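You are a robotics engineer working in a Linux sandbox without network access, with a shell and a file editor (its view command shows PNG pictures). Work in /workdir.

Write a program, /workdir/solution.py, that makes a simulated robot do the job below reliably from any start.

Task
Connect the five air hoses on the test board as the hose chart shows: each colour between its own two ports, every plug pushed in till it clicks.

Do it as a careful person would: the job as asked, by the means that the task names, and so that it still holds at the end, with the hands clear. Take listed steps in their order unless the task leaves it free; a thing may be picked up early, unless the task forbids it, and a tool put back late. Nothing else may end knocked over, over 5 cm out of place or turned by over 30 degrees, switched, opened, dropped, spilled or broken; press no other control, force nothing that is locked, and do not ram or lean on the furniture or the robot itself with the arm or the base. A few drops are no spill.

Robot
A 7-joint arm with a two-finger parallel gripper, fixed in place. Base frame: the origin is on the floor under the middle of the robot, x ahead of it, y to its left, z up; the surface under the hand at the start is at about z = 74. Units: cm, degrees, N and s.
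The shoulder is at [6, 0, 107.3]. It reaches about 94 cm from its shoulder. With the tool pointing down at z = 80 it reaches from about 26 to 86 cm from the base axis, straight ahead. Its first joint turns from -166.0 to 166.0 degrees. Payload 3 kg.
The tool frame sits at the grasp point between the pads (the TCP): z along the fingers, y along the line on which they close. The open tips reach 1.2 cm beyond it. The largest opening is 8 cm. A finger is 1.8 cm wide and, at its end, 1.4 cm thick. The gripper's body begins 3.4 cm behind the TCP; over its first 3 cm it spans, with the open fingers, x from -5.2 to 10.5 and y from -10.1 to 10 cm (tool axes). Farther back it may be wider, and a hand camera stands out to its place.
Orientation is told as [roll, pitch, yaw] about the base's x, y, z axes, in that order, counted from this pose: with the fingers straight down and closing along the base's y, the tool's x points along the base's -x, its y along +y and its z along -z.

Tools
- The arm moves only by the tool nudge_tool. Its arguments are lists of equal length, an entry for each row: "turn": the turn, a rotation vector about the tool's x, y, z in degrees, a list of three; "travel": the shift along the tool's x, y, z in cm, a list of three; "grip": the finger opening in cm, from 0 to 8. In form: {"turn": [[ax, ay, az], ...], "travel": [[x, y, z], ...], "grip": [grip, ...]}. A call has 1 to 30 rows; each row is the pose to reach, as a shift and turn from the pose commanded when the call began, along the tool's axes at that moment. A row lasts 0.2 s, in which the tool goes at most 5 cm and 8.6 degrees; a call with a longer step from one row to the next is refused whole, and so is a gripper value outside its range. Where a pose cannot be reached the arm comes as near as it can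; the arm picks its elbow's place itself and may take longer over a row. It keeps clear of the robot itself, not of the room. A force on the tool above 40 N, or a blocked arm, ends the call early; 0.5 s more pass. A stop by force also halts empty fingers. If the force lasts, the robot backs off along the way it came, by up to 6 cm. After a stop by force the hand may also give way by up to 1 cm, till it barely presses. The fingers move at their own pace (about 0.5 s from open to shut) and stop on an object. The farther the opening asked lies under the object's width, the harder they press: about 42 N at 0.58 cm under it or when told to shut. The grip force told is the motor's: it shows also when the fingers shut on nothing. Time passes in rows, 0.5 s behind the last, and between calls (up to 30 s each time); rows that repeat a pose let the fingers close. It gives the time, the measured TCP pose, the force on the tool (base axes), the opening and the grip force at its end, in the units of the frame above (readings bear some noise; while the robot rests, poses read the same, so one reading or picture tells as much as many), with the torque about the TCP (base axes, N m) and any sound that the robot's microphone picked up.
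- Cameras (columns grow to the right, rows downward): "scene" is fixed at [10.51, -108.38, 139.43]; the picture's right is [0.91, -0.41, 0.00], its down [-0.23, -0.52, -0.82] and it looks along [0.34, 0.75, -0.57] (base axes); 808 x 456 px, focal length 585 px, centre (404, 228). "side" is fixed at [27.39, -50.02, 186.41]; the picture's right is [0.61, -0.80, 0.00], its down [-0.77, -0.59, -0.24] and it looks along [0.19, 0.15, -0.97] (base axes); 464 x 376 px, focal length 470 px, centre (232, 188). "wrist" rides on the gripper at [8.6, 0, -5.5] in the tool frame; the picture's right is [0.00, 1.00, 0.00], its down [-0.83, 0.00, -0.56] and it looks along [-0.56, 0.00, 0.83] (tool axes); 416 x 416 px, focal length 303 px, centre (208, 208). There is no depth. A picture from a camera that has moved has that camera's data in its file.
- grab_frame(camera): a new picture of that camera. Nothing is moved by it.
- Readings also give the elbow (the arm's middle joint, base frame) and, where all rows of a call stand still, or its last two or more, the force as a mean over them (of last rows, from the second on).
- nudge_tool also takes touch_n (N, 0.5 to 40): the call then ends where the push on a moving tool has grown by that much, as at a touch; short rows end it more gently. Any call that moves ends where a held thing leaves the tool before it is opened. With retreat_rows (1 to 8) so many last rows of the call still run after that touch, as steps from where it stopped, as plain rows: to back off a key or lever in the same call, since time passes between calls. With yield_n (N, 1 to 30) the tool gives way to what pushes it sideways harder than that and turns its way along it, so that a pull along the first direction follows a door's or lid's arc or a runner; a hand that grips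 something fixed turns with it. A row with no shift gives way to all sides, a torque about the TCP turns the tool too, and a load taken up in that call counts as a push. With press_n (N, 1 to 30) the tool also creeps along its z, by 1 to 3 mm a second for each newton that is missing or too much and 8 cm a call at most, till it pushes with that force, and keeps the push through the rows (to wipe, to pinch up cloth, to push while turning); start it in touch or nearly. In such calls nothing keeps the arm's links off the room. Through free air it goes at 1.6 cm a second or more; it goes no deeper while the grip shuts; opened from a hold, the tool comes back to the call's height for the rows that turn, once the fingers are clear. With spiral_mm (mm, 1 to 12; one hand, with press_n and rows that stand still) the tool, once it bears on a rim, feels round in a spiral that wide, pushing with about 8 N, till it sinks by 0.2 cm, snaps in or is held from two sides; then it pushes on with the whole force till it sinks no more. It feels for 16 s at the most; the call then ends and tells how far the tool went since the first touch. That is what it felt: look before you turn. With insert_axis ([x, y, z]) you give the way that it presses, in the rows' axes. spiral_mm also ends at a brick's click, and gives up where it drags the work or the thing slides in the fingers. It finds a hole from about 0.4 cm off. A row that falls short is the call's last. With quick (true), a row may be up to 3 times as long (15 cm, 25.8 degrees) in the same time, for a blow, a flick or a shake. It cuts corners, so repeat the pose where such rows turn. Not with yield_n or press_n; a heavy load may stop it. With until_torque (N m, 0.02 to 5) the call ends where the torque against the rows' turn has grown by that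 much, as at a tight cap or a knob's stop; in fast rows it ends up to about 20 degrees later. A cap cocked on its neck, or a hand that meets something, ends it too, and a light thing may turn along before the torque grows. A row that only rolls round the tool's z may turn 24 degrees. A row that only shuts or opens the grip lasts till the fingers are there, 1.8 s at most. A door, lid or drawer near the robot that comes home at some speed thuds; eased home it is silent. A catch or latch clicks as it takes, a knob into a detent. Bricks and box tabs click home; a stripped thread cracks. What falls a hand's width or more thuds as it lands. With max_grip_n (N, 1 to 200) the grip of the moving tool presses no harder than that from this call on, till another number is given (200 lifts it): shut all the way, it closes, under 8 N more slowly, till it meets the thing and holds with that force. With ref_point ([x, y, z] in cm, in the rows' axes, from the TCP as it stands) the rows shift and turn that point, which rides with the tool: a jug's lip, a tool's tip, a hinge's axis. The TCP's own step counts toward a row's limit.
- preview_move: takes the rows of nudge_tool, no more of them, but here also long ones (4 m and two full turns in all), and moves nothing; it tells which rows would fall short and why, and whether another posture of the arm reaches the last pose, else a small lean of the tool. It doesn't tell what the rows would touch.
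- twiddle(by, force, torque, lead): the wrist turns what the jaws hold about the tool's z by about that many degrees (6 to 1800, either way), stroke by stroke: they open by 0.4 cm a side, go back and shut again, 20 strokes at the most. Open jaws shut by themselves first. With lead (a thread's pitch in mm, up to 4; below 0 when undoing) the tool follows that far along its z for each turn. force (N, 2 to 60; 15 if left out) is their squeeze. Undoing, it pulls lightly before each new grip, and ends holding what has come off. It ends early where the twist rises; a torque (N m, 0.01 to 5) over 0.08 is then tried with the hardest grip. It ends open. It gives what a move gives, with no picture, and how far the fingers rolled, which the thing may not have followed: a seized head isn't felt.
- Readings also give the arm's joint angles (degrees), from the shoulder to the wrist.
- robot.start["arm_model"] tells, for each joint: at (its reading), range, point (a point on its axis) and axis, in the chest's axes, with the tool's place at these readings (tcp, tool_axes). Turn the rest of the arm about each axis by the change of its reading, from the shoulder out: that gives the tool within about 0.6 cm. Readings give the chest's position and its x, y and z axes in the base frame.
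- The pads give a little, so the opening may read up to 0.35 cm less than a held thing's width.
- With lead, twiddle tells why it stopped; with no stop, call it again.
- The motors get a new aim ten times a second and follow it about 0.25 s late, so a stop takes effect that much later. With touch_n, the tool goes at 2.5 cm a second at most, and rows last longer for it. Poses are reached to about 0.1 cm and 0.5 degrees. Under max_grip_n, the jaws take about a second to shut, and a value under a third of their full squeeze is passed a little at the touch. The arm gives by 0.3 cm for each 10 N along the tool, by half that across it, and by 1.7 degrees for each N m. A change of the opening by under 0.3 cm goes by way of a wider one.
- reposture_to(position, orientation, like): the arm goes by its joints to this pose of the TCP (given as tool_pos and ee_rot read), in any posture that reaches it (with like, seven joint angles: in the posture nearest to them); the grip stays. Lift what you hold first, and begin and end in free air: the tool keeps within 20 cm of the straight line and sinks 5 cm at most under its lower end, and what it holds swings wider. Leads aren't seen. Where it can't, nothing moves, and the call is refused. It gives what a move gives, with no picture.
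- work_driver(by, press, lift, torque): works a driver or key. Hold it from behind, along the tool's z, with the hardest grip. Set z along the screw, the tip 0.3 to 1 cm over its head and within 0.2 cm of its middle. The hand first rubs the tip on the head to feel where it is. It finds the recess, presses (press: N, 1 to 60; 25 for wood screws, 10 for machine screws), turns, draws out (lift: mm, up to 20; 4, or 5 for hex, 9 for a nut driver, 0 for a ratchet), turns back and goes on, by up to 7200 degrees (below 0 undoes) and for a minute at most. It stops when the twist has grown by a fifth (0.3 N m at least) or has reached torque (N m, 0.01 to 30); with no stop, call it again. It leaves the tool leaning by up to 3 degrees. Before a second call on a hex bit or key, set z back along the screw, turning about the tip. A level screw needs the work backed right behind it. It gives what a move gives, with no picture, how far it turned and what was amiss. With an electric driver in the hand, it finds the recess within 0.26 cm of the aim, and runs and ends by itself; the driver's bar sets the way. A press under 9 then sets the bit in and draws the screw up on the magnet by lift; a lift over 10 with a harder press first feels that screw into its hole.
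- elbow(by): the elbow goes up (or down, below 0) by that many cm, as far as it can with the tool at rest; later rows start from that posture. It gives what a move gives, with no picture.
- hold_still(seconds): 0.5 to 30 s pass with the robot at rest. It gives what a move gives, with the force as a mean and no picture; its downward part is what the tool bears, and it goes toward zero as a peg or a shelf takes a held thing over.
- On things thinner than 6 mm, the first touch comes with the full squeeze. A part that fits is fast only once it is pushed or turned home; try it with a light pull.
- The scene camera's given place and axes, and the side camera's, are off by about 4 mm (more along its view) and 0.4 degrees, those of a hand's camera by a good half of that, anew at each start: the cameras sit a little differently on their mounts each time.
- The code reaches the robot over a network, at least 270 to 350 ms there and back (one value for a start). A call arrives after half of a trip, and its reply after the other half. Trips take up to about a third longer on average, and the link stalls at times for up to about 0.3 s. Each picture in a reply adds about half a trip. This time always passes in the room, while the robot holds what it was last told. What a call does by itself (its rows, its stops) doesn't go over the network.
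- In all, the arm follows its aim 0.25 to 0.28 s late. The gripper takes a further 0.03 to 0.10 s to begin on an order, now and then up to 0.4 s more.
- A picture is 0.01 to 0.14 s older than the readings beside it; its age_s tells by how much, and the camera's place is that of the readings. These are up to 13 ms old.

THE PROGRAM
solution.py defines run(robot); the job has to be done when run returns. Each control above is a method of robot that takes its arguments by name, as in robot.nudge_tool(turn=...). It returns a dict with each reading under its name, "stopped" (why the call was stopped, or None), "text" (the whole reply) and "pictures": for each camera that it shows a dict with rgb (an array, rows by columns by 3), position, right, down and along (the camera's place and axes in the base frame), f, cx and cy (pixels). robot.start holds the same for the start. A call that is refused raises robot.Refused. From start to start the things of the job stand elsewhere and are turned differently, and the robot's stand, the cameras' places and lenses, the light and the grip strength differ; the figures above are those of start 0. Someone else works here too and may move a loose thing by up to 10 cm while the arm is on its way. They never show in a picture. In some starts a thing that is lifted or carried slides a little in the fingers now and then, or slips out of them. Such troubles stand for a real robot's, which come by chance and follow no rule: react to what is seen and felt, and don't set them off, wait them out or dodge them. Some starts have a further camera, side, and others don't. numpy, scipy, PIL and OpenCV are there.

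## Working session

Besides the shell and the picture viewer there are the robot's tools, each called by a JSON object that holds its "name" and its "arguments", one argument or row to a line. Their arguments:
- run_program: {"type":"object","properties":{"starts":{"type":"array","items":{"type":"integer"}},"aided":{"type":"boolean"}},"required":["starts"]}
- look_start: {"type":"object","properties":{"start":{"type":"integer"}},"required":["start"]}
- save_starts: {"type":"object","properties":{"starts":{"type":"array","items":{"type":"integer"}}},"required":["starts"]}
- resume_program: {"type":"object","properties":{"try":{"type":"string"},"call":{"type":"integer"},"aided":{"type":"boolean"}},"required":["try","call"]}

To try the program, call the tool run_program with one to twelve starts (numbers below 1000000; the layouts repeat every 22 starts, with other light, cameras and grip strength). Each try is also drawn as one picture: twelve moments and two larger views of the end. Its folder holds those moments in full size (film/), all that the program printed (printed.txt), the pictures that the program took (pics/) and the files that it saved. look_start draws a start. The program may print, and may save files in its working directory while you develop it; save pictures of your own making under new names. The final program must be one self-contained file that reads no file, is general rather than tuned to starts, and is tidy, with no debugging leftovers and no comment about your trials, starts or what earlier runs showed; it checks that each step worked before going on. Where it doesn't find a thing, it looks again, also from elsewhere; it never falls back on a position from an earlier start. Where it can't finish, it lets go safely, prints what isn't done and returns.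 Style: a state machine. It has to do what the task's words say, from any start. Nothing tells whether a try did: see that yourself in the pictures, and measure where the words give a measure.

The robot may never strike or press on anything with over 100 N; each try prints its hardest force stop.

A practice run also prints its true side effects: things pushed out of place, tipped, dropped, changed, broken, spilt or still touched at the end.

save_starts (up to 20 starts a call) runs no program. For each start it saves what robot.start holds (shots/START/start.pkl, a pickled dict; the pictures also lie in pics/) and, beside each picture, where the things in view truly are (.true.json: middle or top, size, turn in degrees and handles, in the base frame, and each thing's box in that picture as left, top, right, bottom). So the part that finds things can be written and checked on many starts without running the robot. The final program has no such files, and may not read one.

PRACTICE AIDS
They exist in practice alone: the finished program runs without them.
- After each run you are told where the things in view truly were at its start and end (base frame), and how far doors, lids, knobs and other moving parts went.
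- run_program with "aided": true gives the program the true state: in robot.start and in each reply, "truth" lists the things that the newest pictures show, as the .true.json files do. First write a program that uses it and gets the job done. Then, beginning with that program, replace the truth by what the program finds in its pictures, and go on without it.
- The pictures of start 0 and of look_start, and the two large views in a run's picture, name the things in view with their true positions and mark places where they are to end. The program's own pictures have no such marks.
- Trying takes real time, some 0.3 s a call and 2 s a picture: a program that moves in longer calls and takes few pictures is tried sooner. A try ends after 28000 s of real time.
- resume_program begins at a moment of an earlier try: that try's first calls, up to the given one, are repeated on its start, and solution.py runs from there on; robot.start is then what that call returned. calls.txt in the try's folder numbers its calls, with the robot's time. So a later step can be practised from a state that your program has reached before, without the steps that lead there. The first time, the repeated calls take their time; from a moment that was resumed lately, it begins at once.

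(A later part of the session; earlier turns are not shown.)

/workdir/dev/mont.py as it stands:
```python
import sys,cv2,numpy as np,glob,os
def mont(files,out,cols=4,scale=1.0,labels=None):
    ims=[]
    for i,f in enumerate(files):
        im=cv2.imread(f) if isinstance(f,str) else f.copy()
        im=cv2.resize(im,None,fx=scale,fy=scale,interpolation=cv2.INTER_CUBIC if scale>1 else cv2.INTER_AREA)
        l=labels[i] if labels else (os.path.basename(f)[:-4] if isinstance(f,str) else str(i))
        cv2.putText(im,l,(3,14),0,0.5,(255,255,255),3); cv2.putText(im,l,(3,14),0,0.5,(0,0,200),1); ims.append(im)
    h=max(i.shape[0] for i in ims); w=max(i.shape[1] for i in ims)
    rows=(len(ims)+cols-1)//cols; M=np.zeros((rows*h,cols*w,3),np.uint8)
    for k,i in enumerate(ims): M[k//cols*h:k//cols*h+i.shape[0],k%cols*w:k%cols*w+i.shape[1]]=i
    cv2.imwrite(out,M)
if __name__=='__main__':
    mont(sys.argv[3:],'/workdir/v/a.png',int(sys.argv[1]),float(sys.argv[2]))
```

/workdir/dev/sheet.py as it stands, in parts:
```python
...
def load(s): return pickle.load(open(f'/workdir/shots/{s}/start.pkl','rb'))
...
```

{"name": "run_program", "arguments": {
  "starts": [162,163,164,165,166,167,168,169,170,171,172,173]
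}}

```text
start 162: the program ran to its end; ended at 1238 s after 391 calls; force stops 0; side effects: none; picture: runs/043_start162/film.png
truly, at the start (base frame, cm): blue air hose middle [49.9, 53.3, 74.4]; blue hose plug middle [32.8, 56.0, 74.6], turned 83.0 degrees; blue hose plug middle [66.9, 49.3, 74.6], turned 73.0 degrees; blue air hose middle [6.4, 61.0, 74.4]; blue hose plug middle [-11.0, 61.0, 74.6], turned 90.0 degrees; blue hose plug middle [23.8, 61.0, 74.6], turned 90.0 degrees; red air hose middle [60.9, 54.5, 74.4]; red hose plug middle [44.1, 58.9, 74.6], turned 75.0 degrees; red hose plug middle [77.8, 50.0, 74.6], turned 75.0 degrees; yellow air hose middle [9.2, 56.9, 74.4]; yellow hose plug middle [-8.2, 56.6, 74.6], turned 91.0 degrees; yellow hose plug middle [26.6, 57.2, 74.6], turned 91.0 degrees; green air hose middle [5.2, 65.4, 74.4]; green hose plug middle [-12.1, 66.2, 74.6], turned 87.0 degrees; green hose plug middle [22.6, 64.6, 74.6], turned 87.0 degrees
truly, at the end (base frame, cm): blue air hose middle [11.8, 47.4, 87.4]; blue hose plug middle [11.0, 46.5, 80.0], turned -123.0 degrees; blue hose plug middle [19.0, 46.6, 80.4], turned 179.0 degrees; blue air hose middle [13.3, 38.4, 89.0]; blue hose plug middle [19.0, 37.0, 80.4], turned 177.0 degrees; blue hose plug middle [10.9, 37.1, 80.0], turned 140.0 degrees; red air hose middle [33.8, 47.8, 83.9]; red hose plug middle [37.8, 46.5, 80.8], turned 1.0 degrees; red hose plug middle [23.6, 46.5, 80.4], turned 125.0 degrees; yellow air hose middle [38.2, 47.8, 87.5]; yellow hose plug middle [45.2, 46.5, 80.8], turned 20.0 degrees; yellow hose plug middle [28.0, 46.5, 80.4], turned 121.0 degrees; green air hose middle [32.4, 39.1, 88.3]; green hose plug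 middle [38.8, 37.0, 80.8], turned 10.0 degrees; green hose plug middle [23.5, 37.0, 80.4], turned 121.0 degrees
AIR 2: the arm stopped short: stopped in row 4: the held thing left the tool; the commanded pose is now the measured one
All five hoses are connected.

start 163: the program ran to its end; ended at 1220 s after 374 calls; force stops 0; side effects: none; picture: runs/043_start163/film.png
truly, at the start (base frame, cm): blue air hose middle [67.8, 29.7, 74.5]; blue hose plug middle [51.3, 32.2, 74.7], turned 93.0 degrees; blue hose plug middle [82.7, 21.2, 74.6], turned 51.0 degrees; blue air hose middle [29.0, 62.7, 74.4]; blue hose plug middle [16.1, 74.4, 74.6], turned 48.0 degrees; blue hose plug middle [41.9, 51.0, 74.6], turned 48.0 degrees; red air hose middle [63.5, 30.1, 74.4]; red hose plug middle [50.1, 41.1, 74.6], turned 56.0 degrees; red hose plug middle [75.7, 17.7, 74.6], turned 42.0 degrees; yellow air hose middle [29.8, 55.6, 74.4]; yellow hose plug middle [17.1, 67.5, 74.6], turned 47.0 degrees; yellow hose plug middle [42.6, 43.8, 74.6], turned 47.0 degrees; green air hose middle [44.9, 56.7, 74.4]; green hose plug middle [34.1, 70.3, 74.6], turned 39.0 degrees; green hose plug middle [55.7, 43.0, 74.6], turned 39.0 degrees
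truly, at the end (base frame, cm): blue air hose middle [26.2, 46.4, 85.6]; blue hose plug middle [32.2, 40.7, 80.4], turned -115.0 degrees; blue hose plug middle [26.5, 46.3, 80.0], turned 76.0 degrees; blue air hose middle [20.9, 38.3, 89.0]; blue hose plug middle [25.5, 33.9, 80.4], turned 160.0 degrees; blue hose plug middle [19.8, 39.6, 80.0], turned 96.0 degrees; red air hose middle [43.5, 31.2, 83.7]; red hose plug middle [45.5, 27.4, 80.8], turned -45.0 degrees; red hose plug middle [35.4, 37.4, 80.4], turned 76.0 degrees; yellow air hose middle [46.3, 27.8, 87.9]; yellow hose plug middle [50.7, 22.2, 80.8], turned -37.0 degrees; yellow hose plug middle [38.6, 34.3, 80.4], turned 74.0 degrees; green air hose middle [37.7, 25.5, 86.0]; green hose plug middle [28.6, 30.7, 80.4], turned -102.0 degrees; green hose plug middle [39.4, 19.9, 80.8], turned 146.0 degrees
All five hoses are connected.

start 164: the program ran to its end; ended at 1196 s after 371 calls; force stops 0; side effects: none; picture: runs/043_start164/film.png
truly, at the start (base frame, cm): blue air hose middle [56.3, 53.8, 74.4]; blue hose plug middle [39.3, 57.2, 74.6], turned 79.0 degrees; blue hose plug middle [73.4, 50.4, 74.6], turned 79.0 degrees; blue air hose middle [8.1, 60.2, 74.4]; blue hose plug middle [-9.3, 59.6, 74.6], turned 92.0 degrees; blue hose plug middle [25.4, 60.7, 74.7], turned 86.0 degrees; red air hose middle [52.7, 64.4, 74.4]; red hose plug middle [35.7, 68.0, 74.6], turned 78.0 degrees; red hose plug middle [69.7, 60.8, 74.6], turned 78.0 degrees; yellow air hose middle [14.8, 59.3, 74.4]; yellow hose plug middle [-2.2, 55.8, 74.6], turned 101.0 degrees; yellow hose plug middle [31.8, 62.9, 74.6], turned 102.0 degrees; green air hose middle [7.0, 69.6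, 74.4]; green hose plug middle [-9.7, 74.3, 74.6], turned 74.0 degrees; green hose plug middle [23.8, 64.9, 74.6], turned 74.0 degrees
truly, at the end (base frame, cm): blue air hose middle [12.1, 47.0, 87.6]; blue hose plug middle [11.0, 46.5, 80.0], turned -121.0 degrees; blue hose plug middle [19.0, 46.6, 80.4], turned 180.0 degrees; blue air hose middle [13.3, 37.1, 89.2]; blue hose plug middle [19.0, 37.0, 80.4], turned 145.0 degrees; blue hose plug middle [11.0, 37.0, 80.0], turned -161.0 degrees; red air hose middle [28.2, 45.2, 87.5]; red hose plug middle [37.8, 46.5, 80.8], turned -57.0 degrees; red hose plug middle [23.5, 46.5, 80.4], turned 147.0 degrees; yellow air hose middle [38.4, 47.4, 87.4]; yellow hose plug middle [45.2, 46.5, 80.8], turned 5.0 degrees; yellow hose plug middle [28.0, 46.5, 80.4], turned 118.0 degrees; green air hose middle [32.3, 38.9, 88.5]; green hose plug middle [38.8, 37.0, 80.8], turned 12.0 degrees; green hose plug middle [23.5, 37.0, 80.4], turned 123.0 degrees
All five hoses are connected.

start 165: the program ran to its end; ended at 1103 s after 349 calls; force stops 0; side effects: none; picture: runs/043_start165/film.png
truly, at the start (base frame, cm): blue air hose middle [51.6, -49.9, 74.4]; blue hose plug middle [51.5, -32.5, 74.6], turned 0.0 degrees; blue hose plug middle [51.7, -67.3, 74.6], turned 0.0 degrees; blue air hose middle [64.7, -12.6, 74.4]; blue hose plug middle [66.4, 4.7, 74.6], turned -6.0 degrees; blue hose plug middle [62.9, -29.9, 74.6], turned -6.0 degrees; red air hose middle [57.8, -50.9, 74.4]; red hose plug middle [58.9, -33.6, 74.6], turned -4.0 degrees; red hose plug middle [56.8, -68.3, 74.6], turned -4.0 degrees; yellow air hose middle [52.1, -7.9, 74.4]; yellow hose plug middle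 [50.1, 9.4, 74.6], turned 7.0 degrees; yellow hose plug middle [54.2, -25.1, 74.6], turned 7.0 degrees; green air hose middle [60.6, 0.4, 74.4]; green hose plug middle [59.9, 17.8, 74.6], turned 2.0 degrees; green hose plug middle [61.3, -17.0, 74.6], turned 2.0 degrees
truly, at the end (base frame, cm): blue air hose middle [42.1, -6.3, 87.2]; blue hose plug middle [41.5, -14.0, 80.4], turned -141.0 degrees; blue hose plug middle [41.5, -6.0, 80.0], turned -40.0 degrees; blue air hose middle [31.4, -8.2, 89.1]; blue hose plug middle [32.0, -14.0, 80.4], turned 143.0 degrees; blue hose plug middle [32.0, -6.0, 80.0], turned 94.0 degrees; red air hose middle [42.4, -28.2, 86.4]; red hose plug middle [41.5, -32.8, 80.8], turned -92.0 degrees; red hose plug middle [41.5, -18.5, 80.4], turned 59.0 degrees; yellow air hose middle [42.9, -33.0, 87.8]; yellow hose plug middle [41.5, -23.0, 80.4], turned -152.0 degrees; yellow hose plug middle [41.5, -40.2, 80.8], turned 96.0 degrees; green air hose middle [34.1, -27.4, 88.4]; green hose plug middle [32.0, -33.8, 80.8], turned -75.0 degrees; green hose plug middle [32.0, -18.5, 80.4], turned 21.0 degrees
PUSHER IN: the arm stopped short: stopped in row 5: the held thing left the tool; the commanded pose is now the measured one
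PUSH P: cannot get at the blue plug at [15.8 42.9  0.9]
All five hoses are connected.

start 166: the program ran to its end; ended at 981 s after 315 calls; force stops 0; side effects: none; picture: runs/043_start166/film.png
truly, at the start (base frame, cm): blue air hose middle [68.7, 11.8, 74.4]; blue hose plug middle [59.0, 26.2, 74.6], turned 34.0 degrees; blue hose plug middle [78.4, -2.7, 74.6], turned 34.0 degrees; blue air hose middle [40.7, 51.2, 74.4]; blue hose plug middle [28.3, 63.3, 74.6], turned 46.0 degrees; blue hose plug middle [53.2, 39.0, 74.6], turned 46.0 degrees; red air hose middle [74.4, 19.8, 74.4]; red hose plug middle [63.2, 33.1, 74.6], turned 40.0 degrees; red hose plug middle [85.7, 6.5, 74.6], turned 40.0 degrees; yellow air hose middle [40.8, 42.8, 74.4]; yellow hose plug middle [27.6, 54.2, 74.6], turned 49.0 degrees; yellow hose plug middle [53.9, 31.4, 74.6], turned 49.0 degrees; green air hose middle [50.6, 49.3, 74.4]; green hose plug middle [37.0, 60.2, 74.6], turned 51.0 degrees; green hose plug middle [64.2, 38.5, 74.6], turned 51.0 degrees
truly, at the end (base frame, cm): blue air hose middle [33.6, 39.0, 86.2]; blue hose plug middle [39.2, 33.6, 80.4], turned -43.0 degrees; blue hose plug middle [33.6, 39.2, 80.0], turned 14.0 degrees; blue air hose middle [28.1, 31.3, 89.0]; blue hose plug middle [26.9, 32.6, 80.0], turned -73.0 degrees; blue hose plug middle [32.5, 26.8, 80.4], turned -20.0 degrees; red air hose middle [50.4, 24.0, 83.3]; red hose plug middle [52.5, 20.3, 80.8], turned -43.0 degrees; red hose plug middle [42.5, 30.3, 80.4], turned 106.0 degrees; yellow air hose middle [53.2, 20.4, 87.9]; yellow hose plug middle [57.7, 15.0, 80.8], turned -42.0 degrees; yellow hose plug middle [45.6, 27.2, 80.4], turned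 74.0 degrees; green air hose middle [41.8, 18.6, 89.2]; green hose plug middle [46.5, 12.9, 80.8], turned -63.0 degrees; green hose plug middle [35.7, 23.7, 80.4], turned 76.0 degrees
All five hoses are connected.

start 167: the program ran to its end; ended at 1171 s after 351 calls; force stops 0; side effects: none; picture: runs/043_start167/film.png
truly, at the start (base frame, cm): blue air hose middle [51.1, -47.8, 74.4]; blue hose plug middle [50.7, -30.4, 74.6], turned 1.0 degrees; blue hose plug middle [51.5, -65.2, 74.6], turned 1.0 degrees; blue air hose middle [54.7, -4.7, 74.4]; blue hose plug middle [55.4, 12.7, 74.6], turned -2.0 degrees; blue hose plug middle [54.1, -22.1, 74.6], turned -2.0 degrees; red air hose middle [63.2, -43.0, 74.4]; red hose plug middle [59.7, -26.0, 74.6], turned 12.0 degrees; red hose plug middle [66.7, -60.0, 74.6], turned 12.0 degrees; yellow air hose middle [50.4, -0.4, 74.4]; yellow hose plug middle [50.8, 17.0, 74.6], turned -1.0 degrees; yellow hose plug middle [50.1, -17.8, 74.6], turned -1.0 degrees; green air hose middle [61.5, -1.4, 74.4]; green hose plug middle [63.8, 15.8, 74.6], turned -8.0 degrees; green hose plug middle [59.2, -18.7, 74.6], turned -8.0 degrees; hose chart middle [80.1, -17.0, 87.3], turned -103.0 degrees
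truly, at the end (base frame, cm): blue air hose middle [41.9, -5.9, 86.5]; blue hose plug middle [41.5, -14.0, 80.4], turned -76.0 degrees; blue hose plug middle [41.5, -6.0, 80.0], turned -42.0 degrees; blue air hose middle [31.8, -7.9, 89.0]; blue hose plug middle [32.0, -6.0, 80.0], turned -104.0 degrees; blue hose plug middle [32.0, -14.0, 80.4], turned -64.0 degrees; red air hose middle [42.3, -27.7, 87.0]; red hose plug middle [41.5, -18.5, 80.4], turned -137.0 degrees; red hose plug middle [41.5, -32.8, 80.8], turned 91.0 degrees; yellow air hose middle [42.8, -32.7, 88.1]; yellow hose plug middle [41.5, -40.2, 80.8], turned -84.0 degrees; yellow hose plug middle [41.5, -23.0, 80.4], turned 29.0 degrees; green air hose middle [34.5, -28.7, 86.4]; green hose plug middle [32.0, -18.5, 80.4], turned -145.0 degrees; green hose plug middle [32.0, -33.8, 80.8], turned 100.0 degrees
All five hoses are connected.

start 168: the program ran to its end; ended at 1196 s after 366 calls; force stops 0; side effects: none; picture: runs/043_start168/film.png
truly, at the start (base frame, cm): blue air hose middle [57.3, 51.1, 74.5]; blue hose plug middle [42.9, 60.4, 74.7], turned 42.0 degrees; blue hose plug middle [73.7, 46.3, 74.6], turned 82.0 degrees; blue air hose middle [9.9, 59.7, 74.4]; blue hose plug middle [-7.5, 59.9, 74.6], turned 89.0 degrees; blue hose plug middle [27.3, 59.5, 74.6], turned 89.0 degrees; red air hose middle [51.2, 54.4, 74.4]; red hose plug middle [34.2, 57.7, 74.6], turned 79.0 degrees; red hose plug middle [68.4, 52.0, 74.6], turned 86.0 degrees; yellow air hose middle [9.1, 54.4, 74.4]; yellow hose plug middle [-8.3, 53.4, 74.6], turned 93.0 degrees; yellow hose plug middle [26.4, 55.4, 74.6], turned 93.0 degrees; green air hose middle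 [1.5, 65.1, 74.4]; green hose plug middle [-15.5, 61.1, 74.6], turned 103.0 degrees; green hose plug middle [18.4, 69.0, 74.6], turned 103.0 degrees
truly, at the end (base frame, cm): blue air hose middle [11.5, 47.0, 86.7]; blue hose plug middle [19.0, 46.6, 80.4], turned -2.0 degrees; blue hose plug middle [11.0, 46.5, 80.0], turned 57.0 degrees; blue air hose middle [12.9, 36.7, 89.1]; blue hose plug middle [11.0, 37.0, 80.0], turned -31.0 degrees; blue hose plug middle [19.0, 37.0, 80.4], turned 27.0 degrees; red air hose middle [33.6, 47.6, 83.5]; red hose plug middle [23.5, 46.5, 80.4], turned -61.0 degrees; red hose plug middle [37.8, 46.5, 80.8], turned -177.0 degrees; yellow air hose middle [38.4, 47.5, 87.4]; yellow hose plug middle [45.2, 46.5, 80.8], turned 9.0 degrees; yellow hose plug middle [28.0, 46.5, 80.4], turned 120.0 degrees; green air hose middle [32.4, 39.0, 88.4]; green hose plug middle [38.8, 37.0, 80.8], turned 13.0 degrees; green hose plug middle [23.5, 37.0, 80.4], turned 121.0 degrees
All five hoses are connected.

start 169: the program ran to its end; ended at 1114 s after 350 calls; force stops 0; side effects: none; picture: runs/043_start169/film.png
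truly, at the start (base frame, cm): blue air hose middle [54.0, 52.3, 74.4]; blue hose plug middle [36.8, 55.4, 74.6], turned 80.0 degrees; blue hose plug middle [71.1, 49.2, 74.6], turned 80.0 degrees; blue air hose middle [8.4, 56.9, 74.4]; blue hose plug middle [-8.9, 58.6, 74.6], turned 84.0 degrees; blue hose plug middle [25.7, 55.2, 74.6], turned 84.0 degrees; red air hose middle [45.2, 65.1, 74.4]; red hose plug middle [28.0, 62.2, 74.6], turned 100.0 degrees; red hose plug middle [62.3, 68.1, 74.6], turned 100.0 degrees; yellow air hose middle [0.2, 54.3, 74.4]; yellow hose plug middle [-17.2, 53.2, 74.6], turned 93.0 degrees; yellow hose plug middle [17.5, 55.3, 74.6], turned 93.0 degrees; green air hose middle [3.4, 64.1, 74.4]; green hose plug middle [-13.9, 62.9, 74.6], turned 94.0 degrees; green hose plug middle [20.8, 65.3, 74.6], turned 94.0 degrees
truly, at the end (base frame, cm): blue air hose middle [6.3, 46.8, 86.6]; blue hose plug middle [14.0, 46.5, 80.4], turned -29.0 degrees; blue hose plug middle [6.0, 46.5, 80.0], turned 60.0 degrees; blue air hose middle [7.8, 36.8, 89.0]; blue hose plug middle [14.0, 37.0, 80.4], turned -155.0 degrees; blue hose plug middle [6.0, 37.0, 80.0], turned 139.0 degrees; red air hose middle [28.6, 47.4, 86.0]; red hose plug middle [32.8, 46.5, 80.8], turned -178.0 degrees; red hose plug middle [18.5, 46.5, 80.4], turned -61.0 degrees; yellow air hose middle [33.1, 47.7, 87.7]; yellow hose plug middle [40.2, 46.5, 80.8], turned 6.0 degrees; yellow hose plug middle [23.0, 46.5, 80.4], turned 106.0 degrees; green air hose middle [28.6, 39.5, 86.3]; green hose plug middle [33.8, 37.0, 80.8], turned 6.0 degrees; green hose plug middle [18.5, 37.0, 80.4], turned 119.0 degrees
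All five hoses are connected.

start 170: the program ran to its end; ended at 1542 s after 498 calls; force stops 0; side effects: none; picture: runs/043_start170/film.png
truly, at the start (base frame, cm): blue air hose middle [47.5, -59.7, 74.4]; blue hose plug middle [51.0, -42.6, 74.6], turned -11.0 degrees; blue hose plug middle [44.0, -76.7, 74.6], turned -11.0 degrees; blue air hose middle [55.2, -15.0, 74.4]; blue hose plug middle [55.8, 2.4, 74.6], turned -2.0 degrees; blue hose plug middle [54.6, -32.4, 74.6], turned -2.0 degrees; red air hose middle [53.1, -57.1, 74.4]; red hose plug middle [57.8, -40.3, 74.6], turned -16.0 degrees; red hose plug middle [48.4, -73.8, 74.6], turned -16.0 degrees; yellow air hose middle [52.4, -7.1, 74.4]; yellow hose plug middle [53.3, 10.3, 74.6], turned -3.0 degrees; yellow hose plug middle [51.4, -24.4, 74.6], turned -3.0 degrees; green air hose middle [62.2, -16.0, 74.4]; green hose plug middle [64.6, 1.2, 74.6], turned -8.0 degrees; green hose plug middle [59.9, -33.3, 74.6], turned -8.0 degrees
truly, at the end (base frame, cm): blue air hose middle [40.0, -16.8, 86.7]; blue hose plug middle [41.5, -24.0, 80.4], turned -76.0 degrees; blue hose plug middle [41.5, -16.0, 80.0], turned 3.0 degrees; blue air hose middle [32.0, -17.7, 89.0]; blue hose plug middle [32.0, -24.0, 80.4], turned 115.0 degrees; blue hose plug middle [32.0, -16.0, 80.0], turned 50.0 degrees; red air hose middle [44.0, -37.7, 82.7]; red hose plug middle [41.5, -28.5, 80.4], turned -94.0 degrees; red hose plug middle [41.5, -42.8, 80.8], turned 91.0 degrees; yellow air hose middle [40.8, -41.1, 88.9]; yellow hose plug middle [41.6, -33.0, 80.5], turned 39.0 degrees; yellow hose plug middle [41.5, -50.2, 80.8], turned 96.0 degrees; green air hose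 middle [34.2, -37.7, 88.1]; green hose plug middle [32.0, -43.8, 80.8], turned -81.0 degrees; green hose plug middle [32.0, -28.5, 80.4], turned 31.0 degrees
AIR 2: cannot get at the blue plug at [16.6 25.9  1. ]
All five hoses are connected.

start 171: the program ran to its end; ended at 956 s after 310 calls; force stops 0; side effects: none; picture: runs/043_start171/film.png
truly, at the start (base frame, cm): blue air hose middle [74.7, 26.5, 74.4]; blue hose plug middle [61.1, 37.4, 74.6], turned 51.0 degrees; blue hose plug middle [88.2, 15.6, 74.6], turned 51.0 degrees; blue air hose middle [46.4, 53.2, 74.4]; blue hose plug middle [38.3, 68.7, 74.6], turned 27.0 degrees; blue hose plug middle [54.4, 37.8, 74.6], turned 27.0 degrees; red air hose middle [75.1, 15.1, 74.4]; red hose plug middle [63.4, 27.9, 74.6], turned 42.0 degrees; red hose plug middle [86.9, 2.3, 74.6], turned 42.0 degrees; yellow air hose middle [39.1, 48.4, 74.4]; yellow hose plug middle [27.5, 61.4, 74.6], turned 42.0 degrees; yellow hose plug middle [50.6, 35.4, 74.6], turned 42.0 degrees; green air hose middle [37.2, 58.9, 74.4]; green hose plug middle [25.0, 71.3, 74.6], turned 45.0 degrees; green hose plug middle [49.4, 46.4, 74.7], turned 45.0 degrees
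truly, at the end (base frame, cm): blue air hose middle [34.1, 39.2, 86.5]; blue hose plug middle [39.3, 33.6, 80.4], turned -49.0 degrees; blue hose plug middle [33.6, 39.2, 80.0], turned 14.0 degrees; blue air hose middle [28.0, 31.1, 89.0]; blue hose plug middle [26.8, 32.5, 80.1], turned -59.0 degrees; blue hose plug middle [32.5, 26.9, 80.4], turned -20.0 degrees; red air hose middle [50.4, 23.8, 83.3]; red hose plug middle [42.5, 30.3, 80.4], turned -105.0 degrees; red hose plug middle [52.5, 20.3, 80.8], turned 134.0 degrees; yellow air hose middle [53.4, 20.6, 87.8]; yellow hose plug middle [57.7, 15.0, 80.8], turned -33.0 degrees; yellow hose plug middle [45.6, 27.2, 80.4], turned 74.0 degrees; green air hose middle [44.0, 18.8, 88.0]; green hose plug middle [46.5, 12.9, 80.8], turned -35.0 degrees; green hose plug middle [35.8, 23.7, 80.4], turned 79.0 degrees
All five hoses are connected.

start 172: the program ran to its end; ended at 1248 s after 450 calls; force stops 0; side effects: none; picture: runs/043_start172/film.png
truly, at the start (base frame, cm): blue air hose middle [49.3, 56.5, 74.4]; blue hose plug middle [31.9, 56.0, 74.7], turned 88.0 degrees; blue hose plug middle [66.7, 56.7, 74.6], turned 91.0 degrees; blue air hose middle [8.7, 69.9, 74.4]; blue hose plug middle [-7.6, 75.3, 74.6], turned 65.0 degrees; blue hose plug middle [25.9, 67.8, 74.6], turned 88.0 degrees; red air hose middle [37.6, 55.6, 74.4]; red hose plug middle [20.6, 59.4, 74.6], turned 78.0 degrees; red hose plug middle [54.6, 51.7, 74.6], turned 77.0 degrees; yellow air hose middle [5.3, 53.0, 74.6]; yellow hose plug middle [-11.6, 50.3, 74.7], turned 92.0 degrees; yellow hose plug middle [22.2, 54.6, 74.7], turned 88.0 degrees; green air hose middle [1.6, 67.0, 74.4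]; green hose plug middle [-15.7, 68.7, 74.6], turned 85.0 degrees; green hose plug middle [18.9, 65.0, 74.6], turned 83.0 degrees
truly, at the end (base frame, cm): blue air hose middle [6.3, 47.0, 86.6]; blue hose plug middle [14.0, 46.6, 80.4], turned -31.0 degrees; blue hose plug middle [6.0, 46.5, 80.0], turned 60.0 degrees; blue air hose middle [7.8, 37.4, 89.0]; blue hose plug middle [14.0, 37.0, 80.4], turned -165.0 degrees; blue hose plug middle [6.0, 37.1, 80.0], turned 138.0 degrees; red air hose middle [28.0, 49.1, 87.1]; red hose plug middle [32.8, 46.5, 80.8], turned 1.0 degrees; red hose plug middle [18.5, 46.5, 80.4], turned 121.0 degrees; yellow air hose middle [5.0, 54.2, 74.7]; yellow hose plug middle [-11.5, 50.6, 74.7], turned 88.0 degrees; yellow hose plug middle [19.4, 62.9, 74.7], turned 136.0 degrees; green air hose middle [28.6, 39.8, 86.2]; green hose plug middle [33.8, 37.0, 80.8], turned 11.0 degrees; green hose plug middle [18.5, 37.0, 80.4], turned 120.0 degrees
PUSHER IN: the arm stopped short: stopped in row 3: the force on the tool changed by as much as was asked; the commanded pose now lies on the row's line, as far along as the tool got
PUSHER IN: the arm stopped short: stopped in row 3: the force on the tool changed by as much as was asked; the commanded pose now lies on the row's line, as far along as the tool got
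PUSHER IN: the arm stopped short: stopped in row 2: the force on the tool changed by as much as was asked; the commanded pose now lies on the row's line, as far along as the tool got
PUSHER IN: the arm stopped short: stopped in row 3: the force on the tool changed by as much as was asked; the commanded pose now lies on the row's line, as far along as the tool got
PUSHER IN: the arm stopped short: stopped in row 2: the force on the tool changed by as much as was asked; the commanded pose now lies on the row's line, as far along as the tool got
PUSHER IN: the arm stopped short: stopped in row 2: the force on the tool changed by as much as was asked; the commanded pose now lies on the row's line, as far along as the tool got
PUSHER IN: cannot get at the yellow hose at [13.5 15.4  0.2]
PUSHER IN: the arm stopped short: stopped in row 2: the force on the tool changed by as much as was asked; the commanded pose now lies on the row's line, as far along as the tool got
PUSHER IN: the arm stopped short: stopped in row 3: the force on the tool changed by as much as was asked; the commanded pose now lies on the row's line, as far along as the tool got
PUSHER IN: the arm stopped short: stopped in row 5: the force on the tool changed by as much as was asked; the commanded pose now lies on the row's line, as far along as the tool got
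Not done: no latched plug in PUSHER IN, PUSH B

start 173: the program ran to its end; ended at 1369 s after 427 calls; force stops 0; side effects: none; picture: runs/043_start173/film.png
truly, at the start (base frame, cm): blue air hose middle [29.4, 66.9, 75.0]; blue hose plug middle [15.7, 70.6, 74.7], turned 98.0 degrees; blue hose plug middle [30.9, 53.6, 74.8], turned 156.0 degrees; blue air hose middle [13.6, 67.6, 74.4]; blue hose plug middle [-3.8, 67.5, 74.6], turned 91.0 degrees; blue hose plug middle [31.0, 68.3, 74.6], turned 93.0 degrees; red air hose middle [47.1, 57.1, 74.4]; red hose plug middle [29.6, 57.1, 74.6], turned 87.0 degrees; red hose plug middle [64.5, 57.7, 74.6], turned 92.0 degrees; yellow air hose middle [6.1, 59.2, 74.8]; yellow hose plug middle [-11.0, 57.0, 74.7], turned 105.0 degrees; yellow hose plug middle [23.1, 56.7, 74.7], turned -105.0 degrees; green air hose middle [9.2, 56.1, 74.4]; green hose plug middle [-7.6, 51.5, 74.6], turned 99.0 degrees; green hose plug middle [25.3, 62.4, 74.6], turned 114.0 degrees
truly, at the end (base frame, cm): blue air hose middle [13.8, 45.7, 89.1]; blue hose plug middle [19.0, 46.5, 80.4], turned 177.0 degrees; blue hose plug middle [11.0, 46.5, 80.0], turned -94.0 degrees; blue air hose middle [12.7, 37.1, 89.0]; blue hose plug middle [19.0, 37.0, 80.4], turned -155.0 degrees; blue hose plug middle [11.0, 37.0, 80.0], turned 139.0 degrees; red air hose middle [31.5, 47.3, 89.1]; red hose plug middle [37.8, 46.5, 80.8], turned 1.0 degrees; red hose plug middle [23.5, 46.6, 80.4], turned 93.0 degrees; yellow air hose middle [37.8, 47.8, 87.8]; yellow hose plug middle [45.2, 46.5, 80.8], turned 70.0 degrees; yellow hose plug middle [28.0, 46.5, 80.4], turned 61.0 degrees; green air hose middle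 [32.1, 38.7, 88.7]; green hose plug middle [38.8, 37.0, 80.8], turned 10.0 degrees; green hose plug middle [23.5, 37.0, 80.4], turned 148.0 degrees
All five hoses are connected.
```

```bash
cd /workdir; ls runs | grep -E "03[0-4]_" | tr '\n' ' '; ls runs/043_start172/pics | head -60 | tr '\n' ' '; cat dev/fm.py; cat dev/scen.py | head -60
```

```text
030_start16 030_start17 030_start18 030_start21 031_start18 031_start40 031_start62 032_start18 032_start40 032_start62 033_start18 033_start40 033_start62 034_start18 034_start40 034_start62 000_scene.json 000_scene.png 000_side.json 000_side.png 000_wrist.json 000_wrist.png 001_scene.json 001_scene.png 006_wrist.json 006_wrist.png 010_wrist.json 010_wrist.png 013_wrist.json 013_wrist.png 017_wrist.json 017_wrist.png 020_wrist.json 020_wrist.png 024_wrist.json 024_wrist.png 028_wrist.json 028_wrist.png 031_wrist.json 031_wrist.png 036_wrist.json 036_wrist.png 040_wrist.json 040_wrist.png 043_wrist.json 043_wrist.png 047_wrist.json 047_wrist.png 050_wrist.json 050_wrist.png 055_wrist.json 055_wrist.png 067_wrist.json 067_wrist.png 071_wrist.json 071_wrist.png 074_wrist.json 074_wrist.png 078_wrist.json 078_wrist.png 080_wrist.json 080_wrist.png 085_wrist.json 085_wrist.png 097_wrist.json 097_wrist.png 100_wrist.json 100_wrist.png 104_wrist.json 104_wrist.png 109_wrist.json 109_wrist.png 111_wrist.json 111_wrist.png 126_wrist.json 126_wrist.png """fm.py run start k...: montage of the k-th grabbed pictures"""
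import sys,glob
from mont import mont
fs=sorted(glob.glob('/workdir/runs/%03d_start%s/pics/*_wrist.png'%(int(sys.argv[1]),sys.argv[2])))
ks=list(map(int,sys.argv[3:])); mont([fs[k-1] for k in ks],'/workdir/v/a.png',5,0.75,[str(k) for k in ks])
"""practice scenarios that put a plugged-in hose's loose end in awkward places"""
import os,main,wrap
from main import Setback,replace
def go(robot,SC):
    sc=SC[int(os.getcwd().split('start')[-1])]; S=main.STEPS; by={s.port:s for s in S}
    if sc=='edge':
        S[:]=[replace(by['LIFT UP'],leans=(45,30,60,20),trails=(-135,-130,-140,-125)),by['LIFT A']]
    if sc=='supply':
        S[:]=[replace(by['AIR 1'],trails=(88,84,92,80)),by['PUSH P']]
    if sc in('edge','supply'): main.Planner.can_go_on=lambda *a:True
    if sc=='drop':
        push,done=main.Job.push,set()
        def dropping(self):
            if self.planner.tethered(self.step) and self.step not in done:
                done.add(self.step); self.arm.set_opening(2.6); self.held=None
                raise Setback('practice drop')
            return push(self)
        dropping.__name__='push'; main.Job.push=dropping
    if sc=='pop':
        push,done=main.Job.push,set()
        def popping(self):
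            nxt=push(self); a=self.arm
            if self.step.port in('PUSHER IN','LIFT UP','AIR 2','PUSH A') and self.step not in done:
                done.add(self.step); p=a.pose
                a.follow([p.shifted(main.UP*1.3)],0.3,rest=2); a.follow([p.shifted(main.UP*0.4)],0.2,rest=1,touch_n=2.5); self.pops=a.pops
                main.log('  practice pop',a.pops,a.pose.place-p.place)
            return nxt
        popping.__name__='push'; main.Job.push=popping
    if sc=='hook':
        let_go=main.Job.let_go
        def hooking(self):
            P=self.planner
            if P.tethered(self.step):
                def once():
                    del P.way_out; h=self.arm.aim; f=main.unit(main.at_height(h.axes[:,2],0))
                    return main.line(h,h.shifted(main.UP*4+f*1.5),h.shifted(main.UP*22+f*1.5))
                P.way_out=once
            return let_go(self)
        hooking.__name__='let_go'; main.Job.let_go=hooking
    wrap.go(robot)
```

View /workdir/runs/043_start172/film.png

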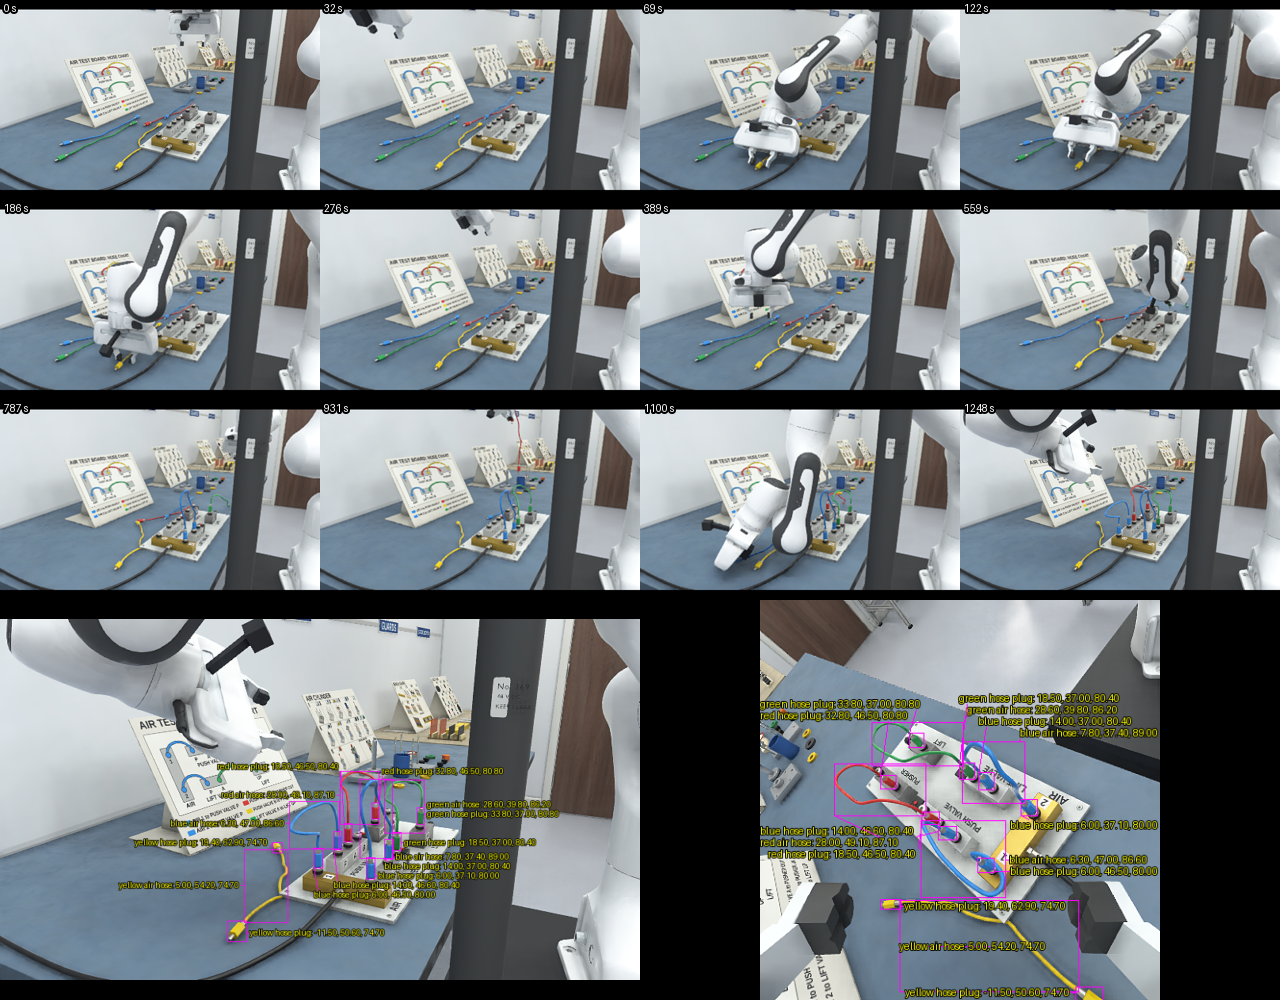

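View /workdir/runs/043_start170/film.png

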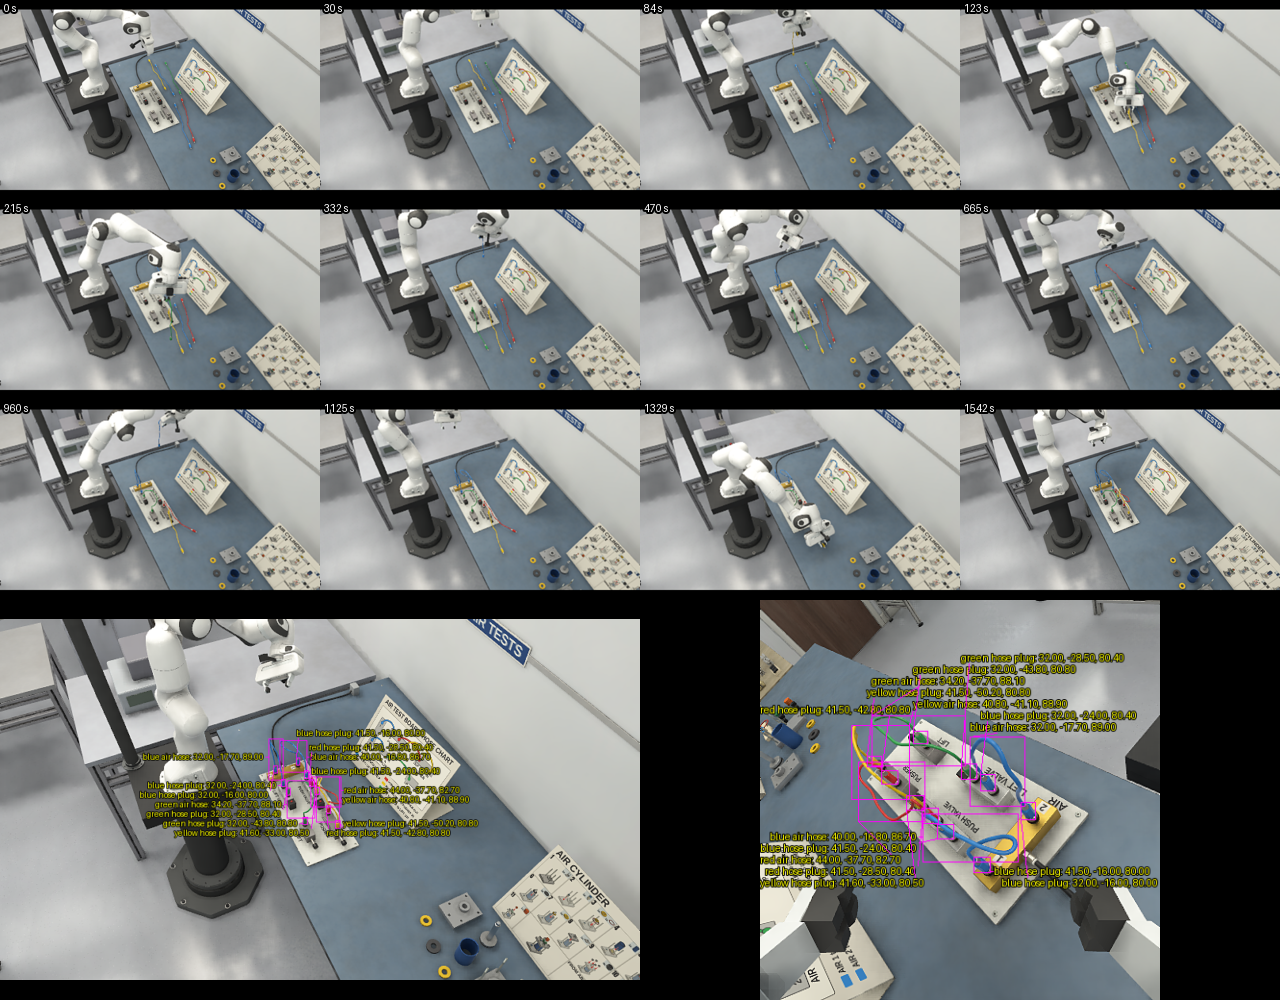

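```bash
cd /workdir/dev; export OMP_NUM_THREADS=1; cat fin.py | head -40; cat > /tmp/a.py <<'E'
import glob,json,numpy as np,cv2
# plate corner in the base frame of layout 18
P=np.array([2.0,51.6,74.3])
out=[]
for d in ('043_start172','041_start150','034_start18','034_start40','034_start62','033_start18','033_start40','033_start62','032_start18'):
  for f in sorted(glob.glob('/workdir/runs/%s/pics/*_wrist.png'%d)):
    j=json.load(open(f[:-4]+'.json'))
    if not out: print(j) if f.endswith('000_wrist.png') and d=='043_start172' else None
    try: pos=np.array(j['position']); A=np.array([j['right'],j['down'],j['along']])
    except Exception as e: print(j); raise
    v=A@(P-pos)
    if v[2]<3: continue
    u=v[:2]/v[2]*j['f']+[j['cx'],j['cy']]
    if (u>40).all() and (u<376).all(): out.append((np.linalg.norm(v),f,u,v[2]/j['f']))
out.sort(key=lambda o:o[0]); ims=[]
for dist,f,u,s in out[:40:2][:12]:
    im=cv2.imread(f); r=int(3.5/s); c=cv2.getRectSubPix(im,(2*r,2*r),tuple(map(float,u))); c=cv2.resize(c,(330,330),interpolation=cv2.INTER_CUBIC)
    cv2.putText(c,f.split('runs/')[1].replace('/pics','')[:-10],(3,14),0,0.45,(0,0,255),1); ims.append(c)
cv2.imwrite('/workdir/v/a.png',np.vstack([np.hstack(ims[i:i+4]) for i in (0,4,8)]))
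E
python /tmp/a.py
```

```text
"""views of a run without logs: open_run(run,start) -> get(n), white"""
import json,glob,numpy as np
from PIL import Image
from main import *
def raw(f):
    d=json.load(open(f.replace('.png','.json'))); d['rgb']=np.array(Image.open(f).convert('RGB')); return View.of(d)
def open_run(run,start):
    D='/workdir/runs/%03d_start%d/pics/'%(run,start)
    B=sight_board(raw(D+'001_scene.png'))[0]
    fs=sorted(glob.glob(D+'*_wrist.png'))[1:]
    views=[replace(v,camera=B.inverse()@v.camera) for v in map(raw,fs[:8])]
    board,mount,n=calibrate(views); B=B@board
    def get(k):
        v=raw(D+'%03d_wrist.png'%k); return replace(v,camera=B.inverse()@v.camera@mount)
    nums=[int(f.split('/')[-1][:3]) for f in fs]
    return get,plate_white([get(k) for k in nums[:8]]),nums
{'position': [24.27, 45.35, 112.5], 'right': [0.0026, 1.0, 0.0008], 'down': [0.8265, -0.0026, 0.5629], 'along': [0.5629, -0.0008, -0.8265], 'f': 302.7, 'cx': 208.0, 'cy': 208.0, 'age_s': 0.02}
```

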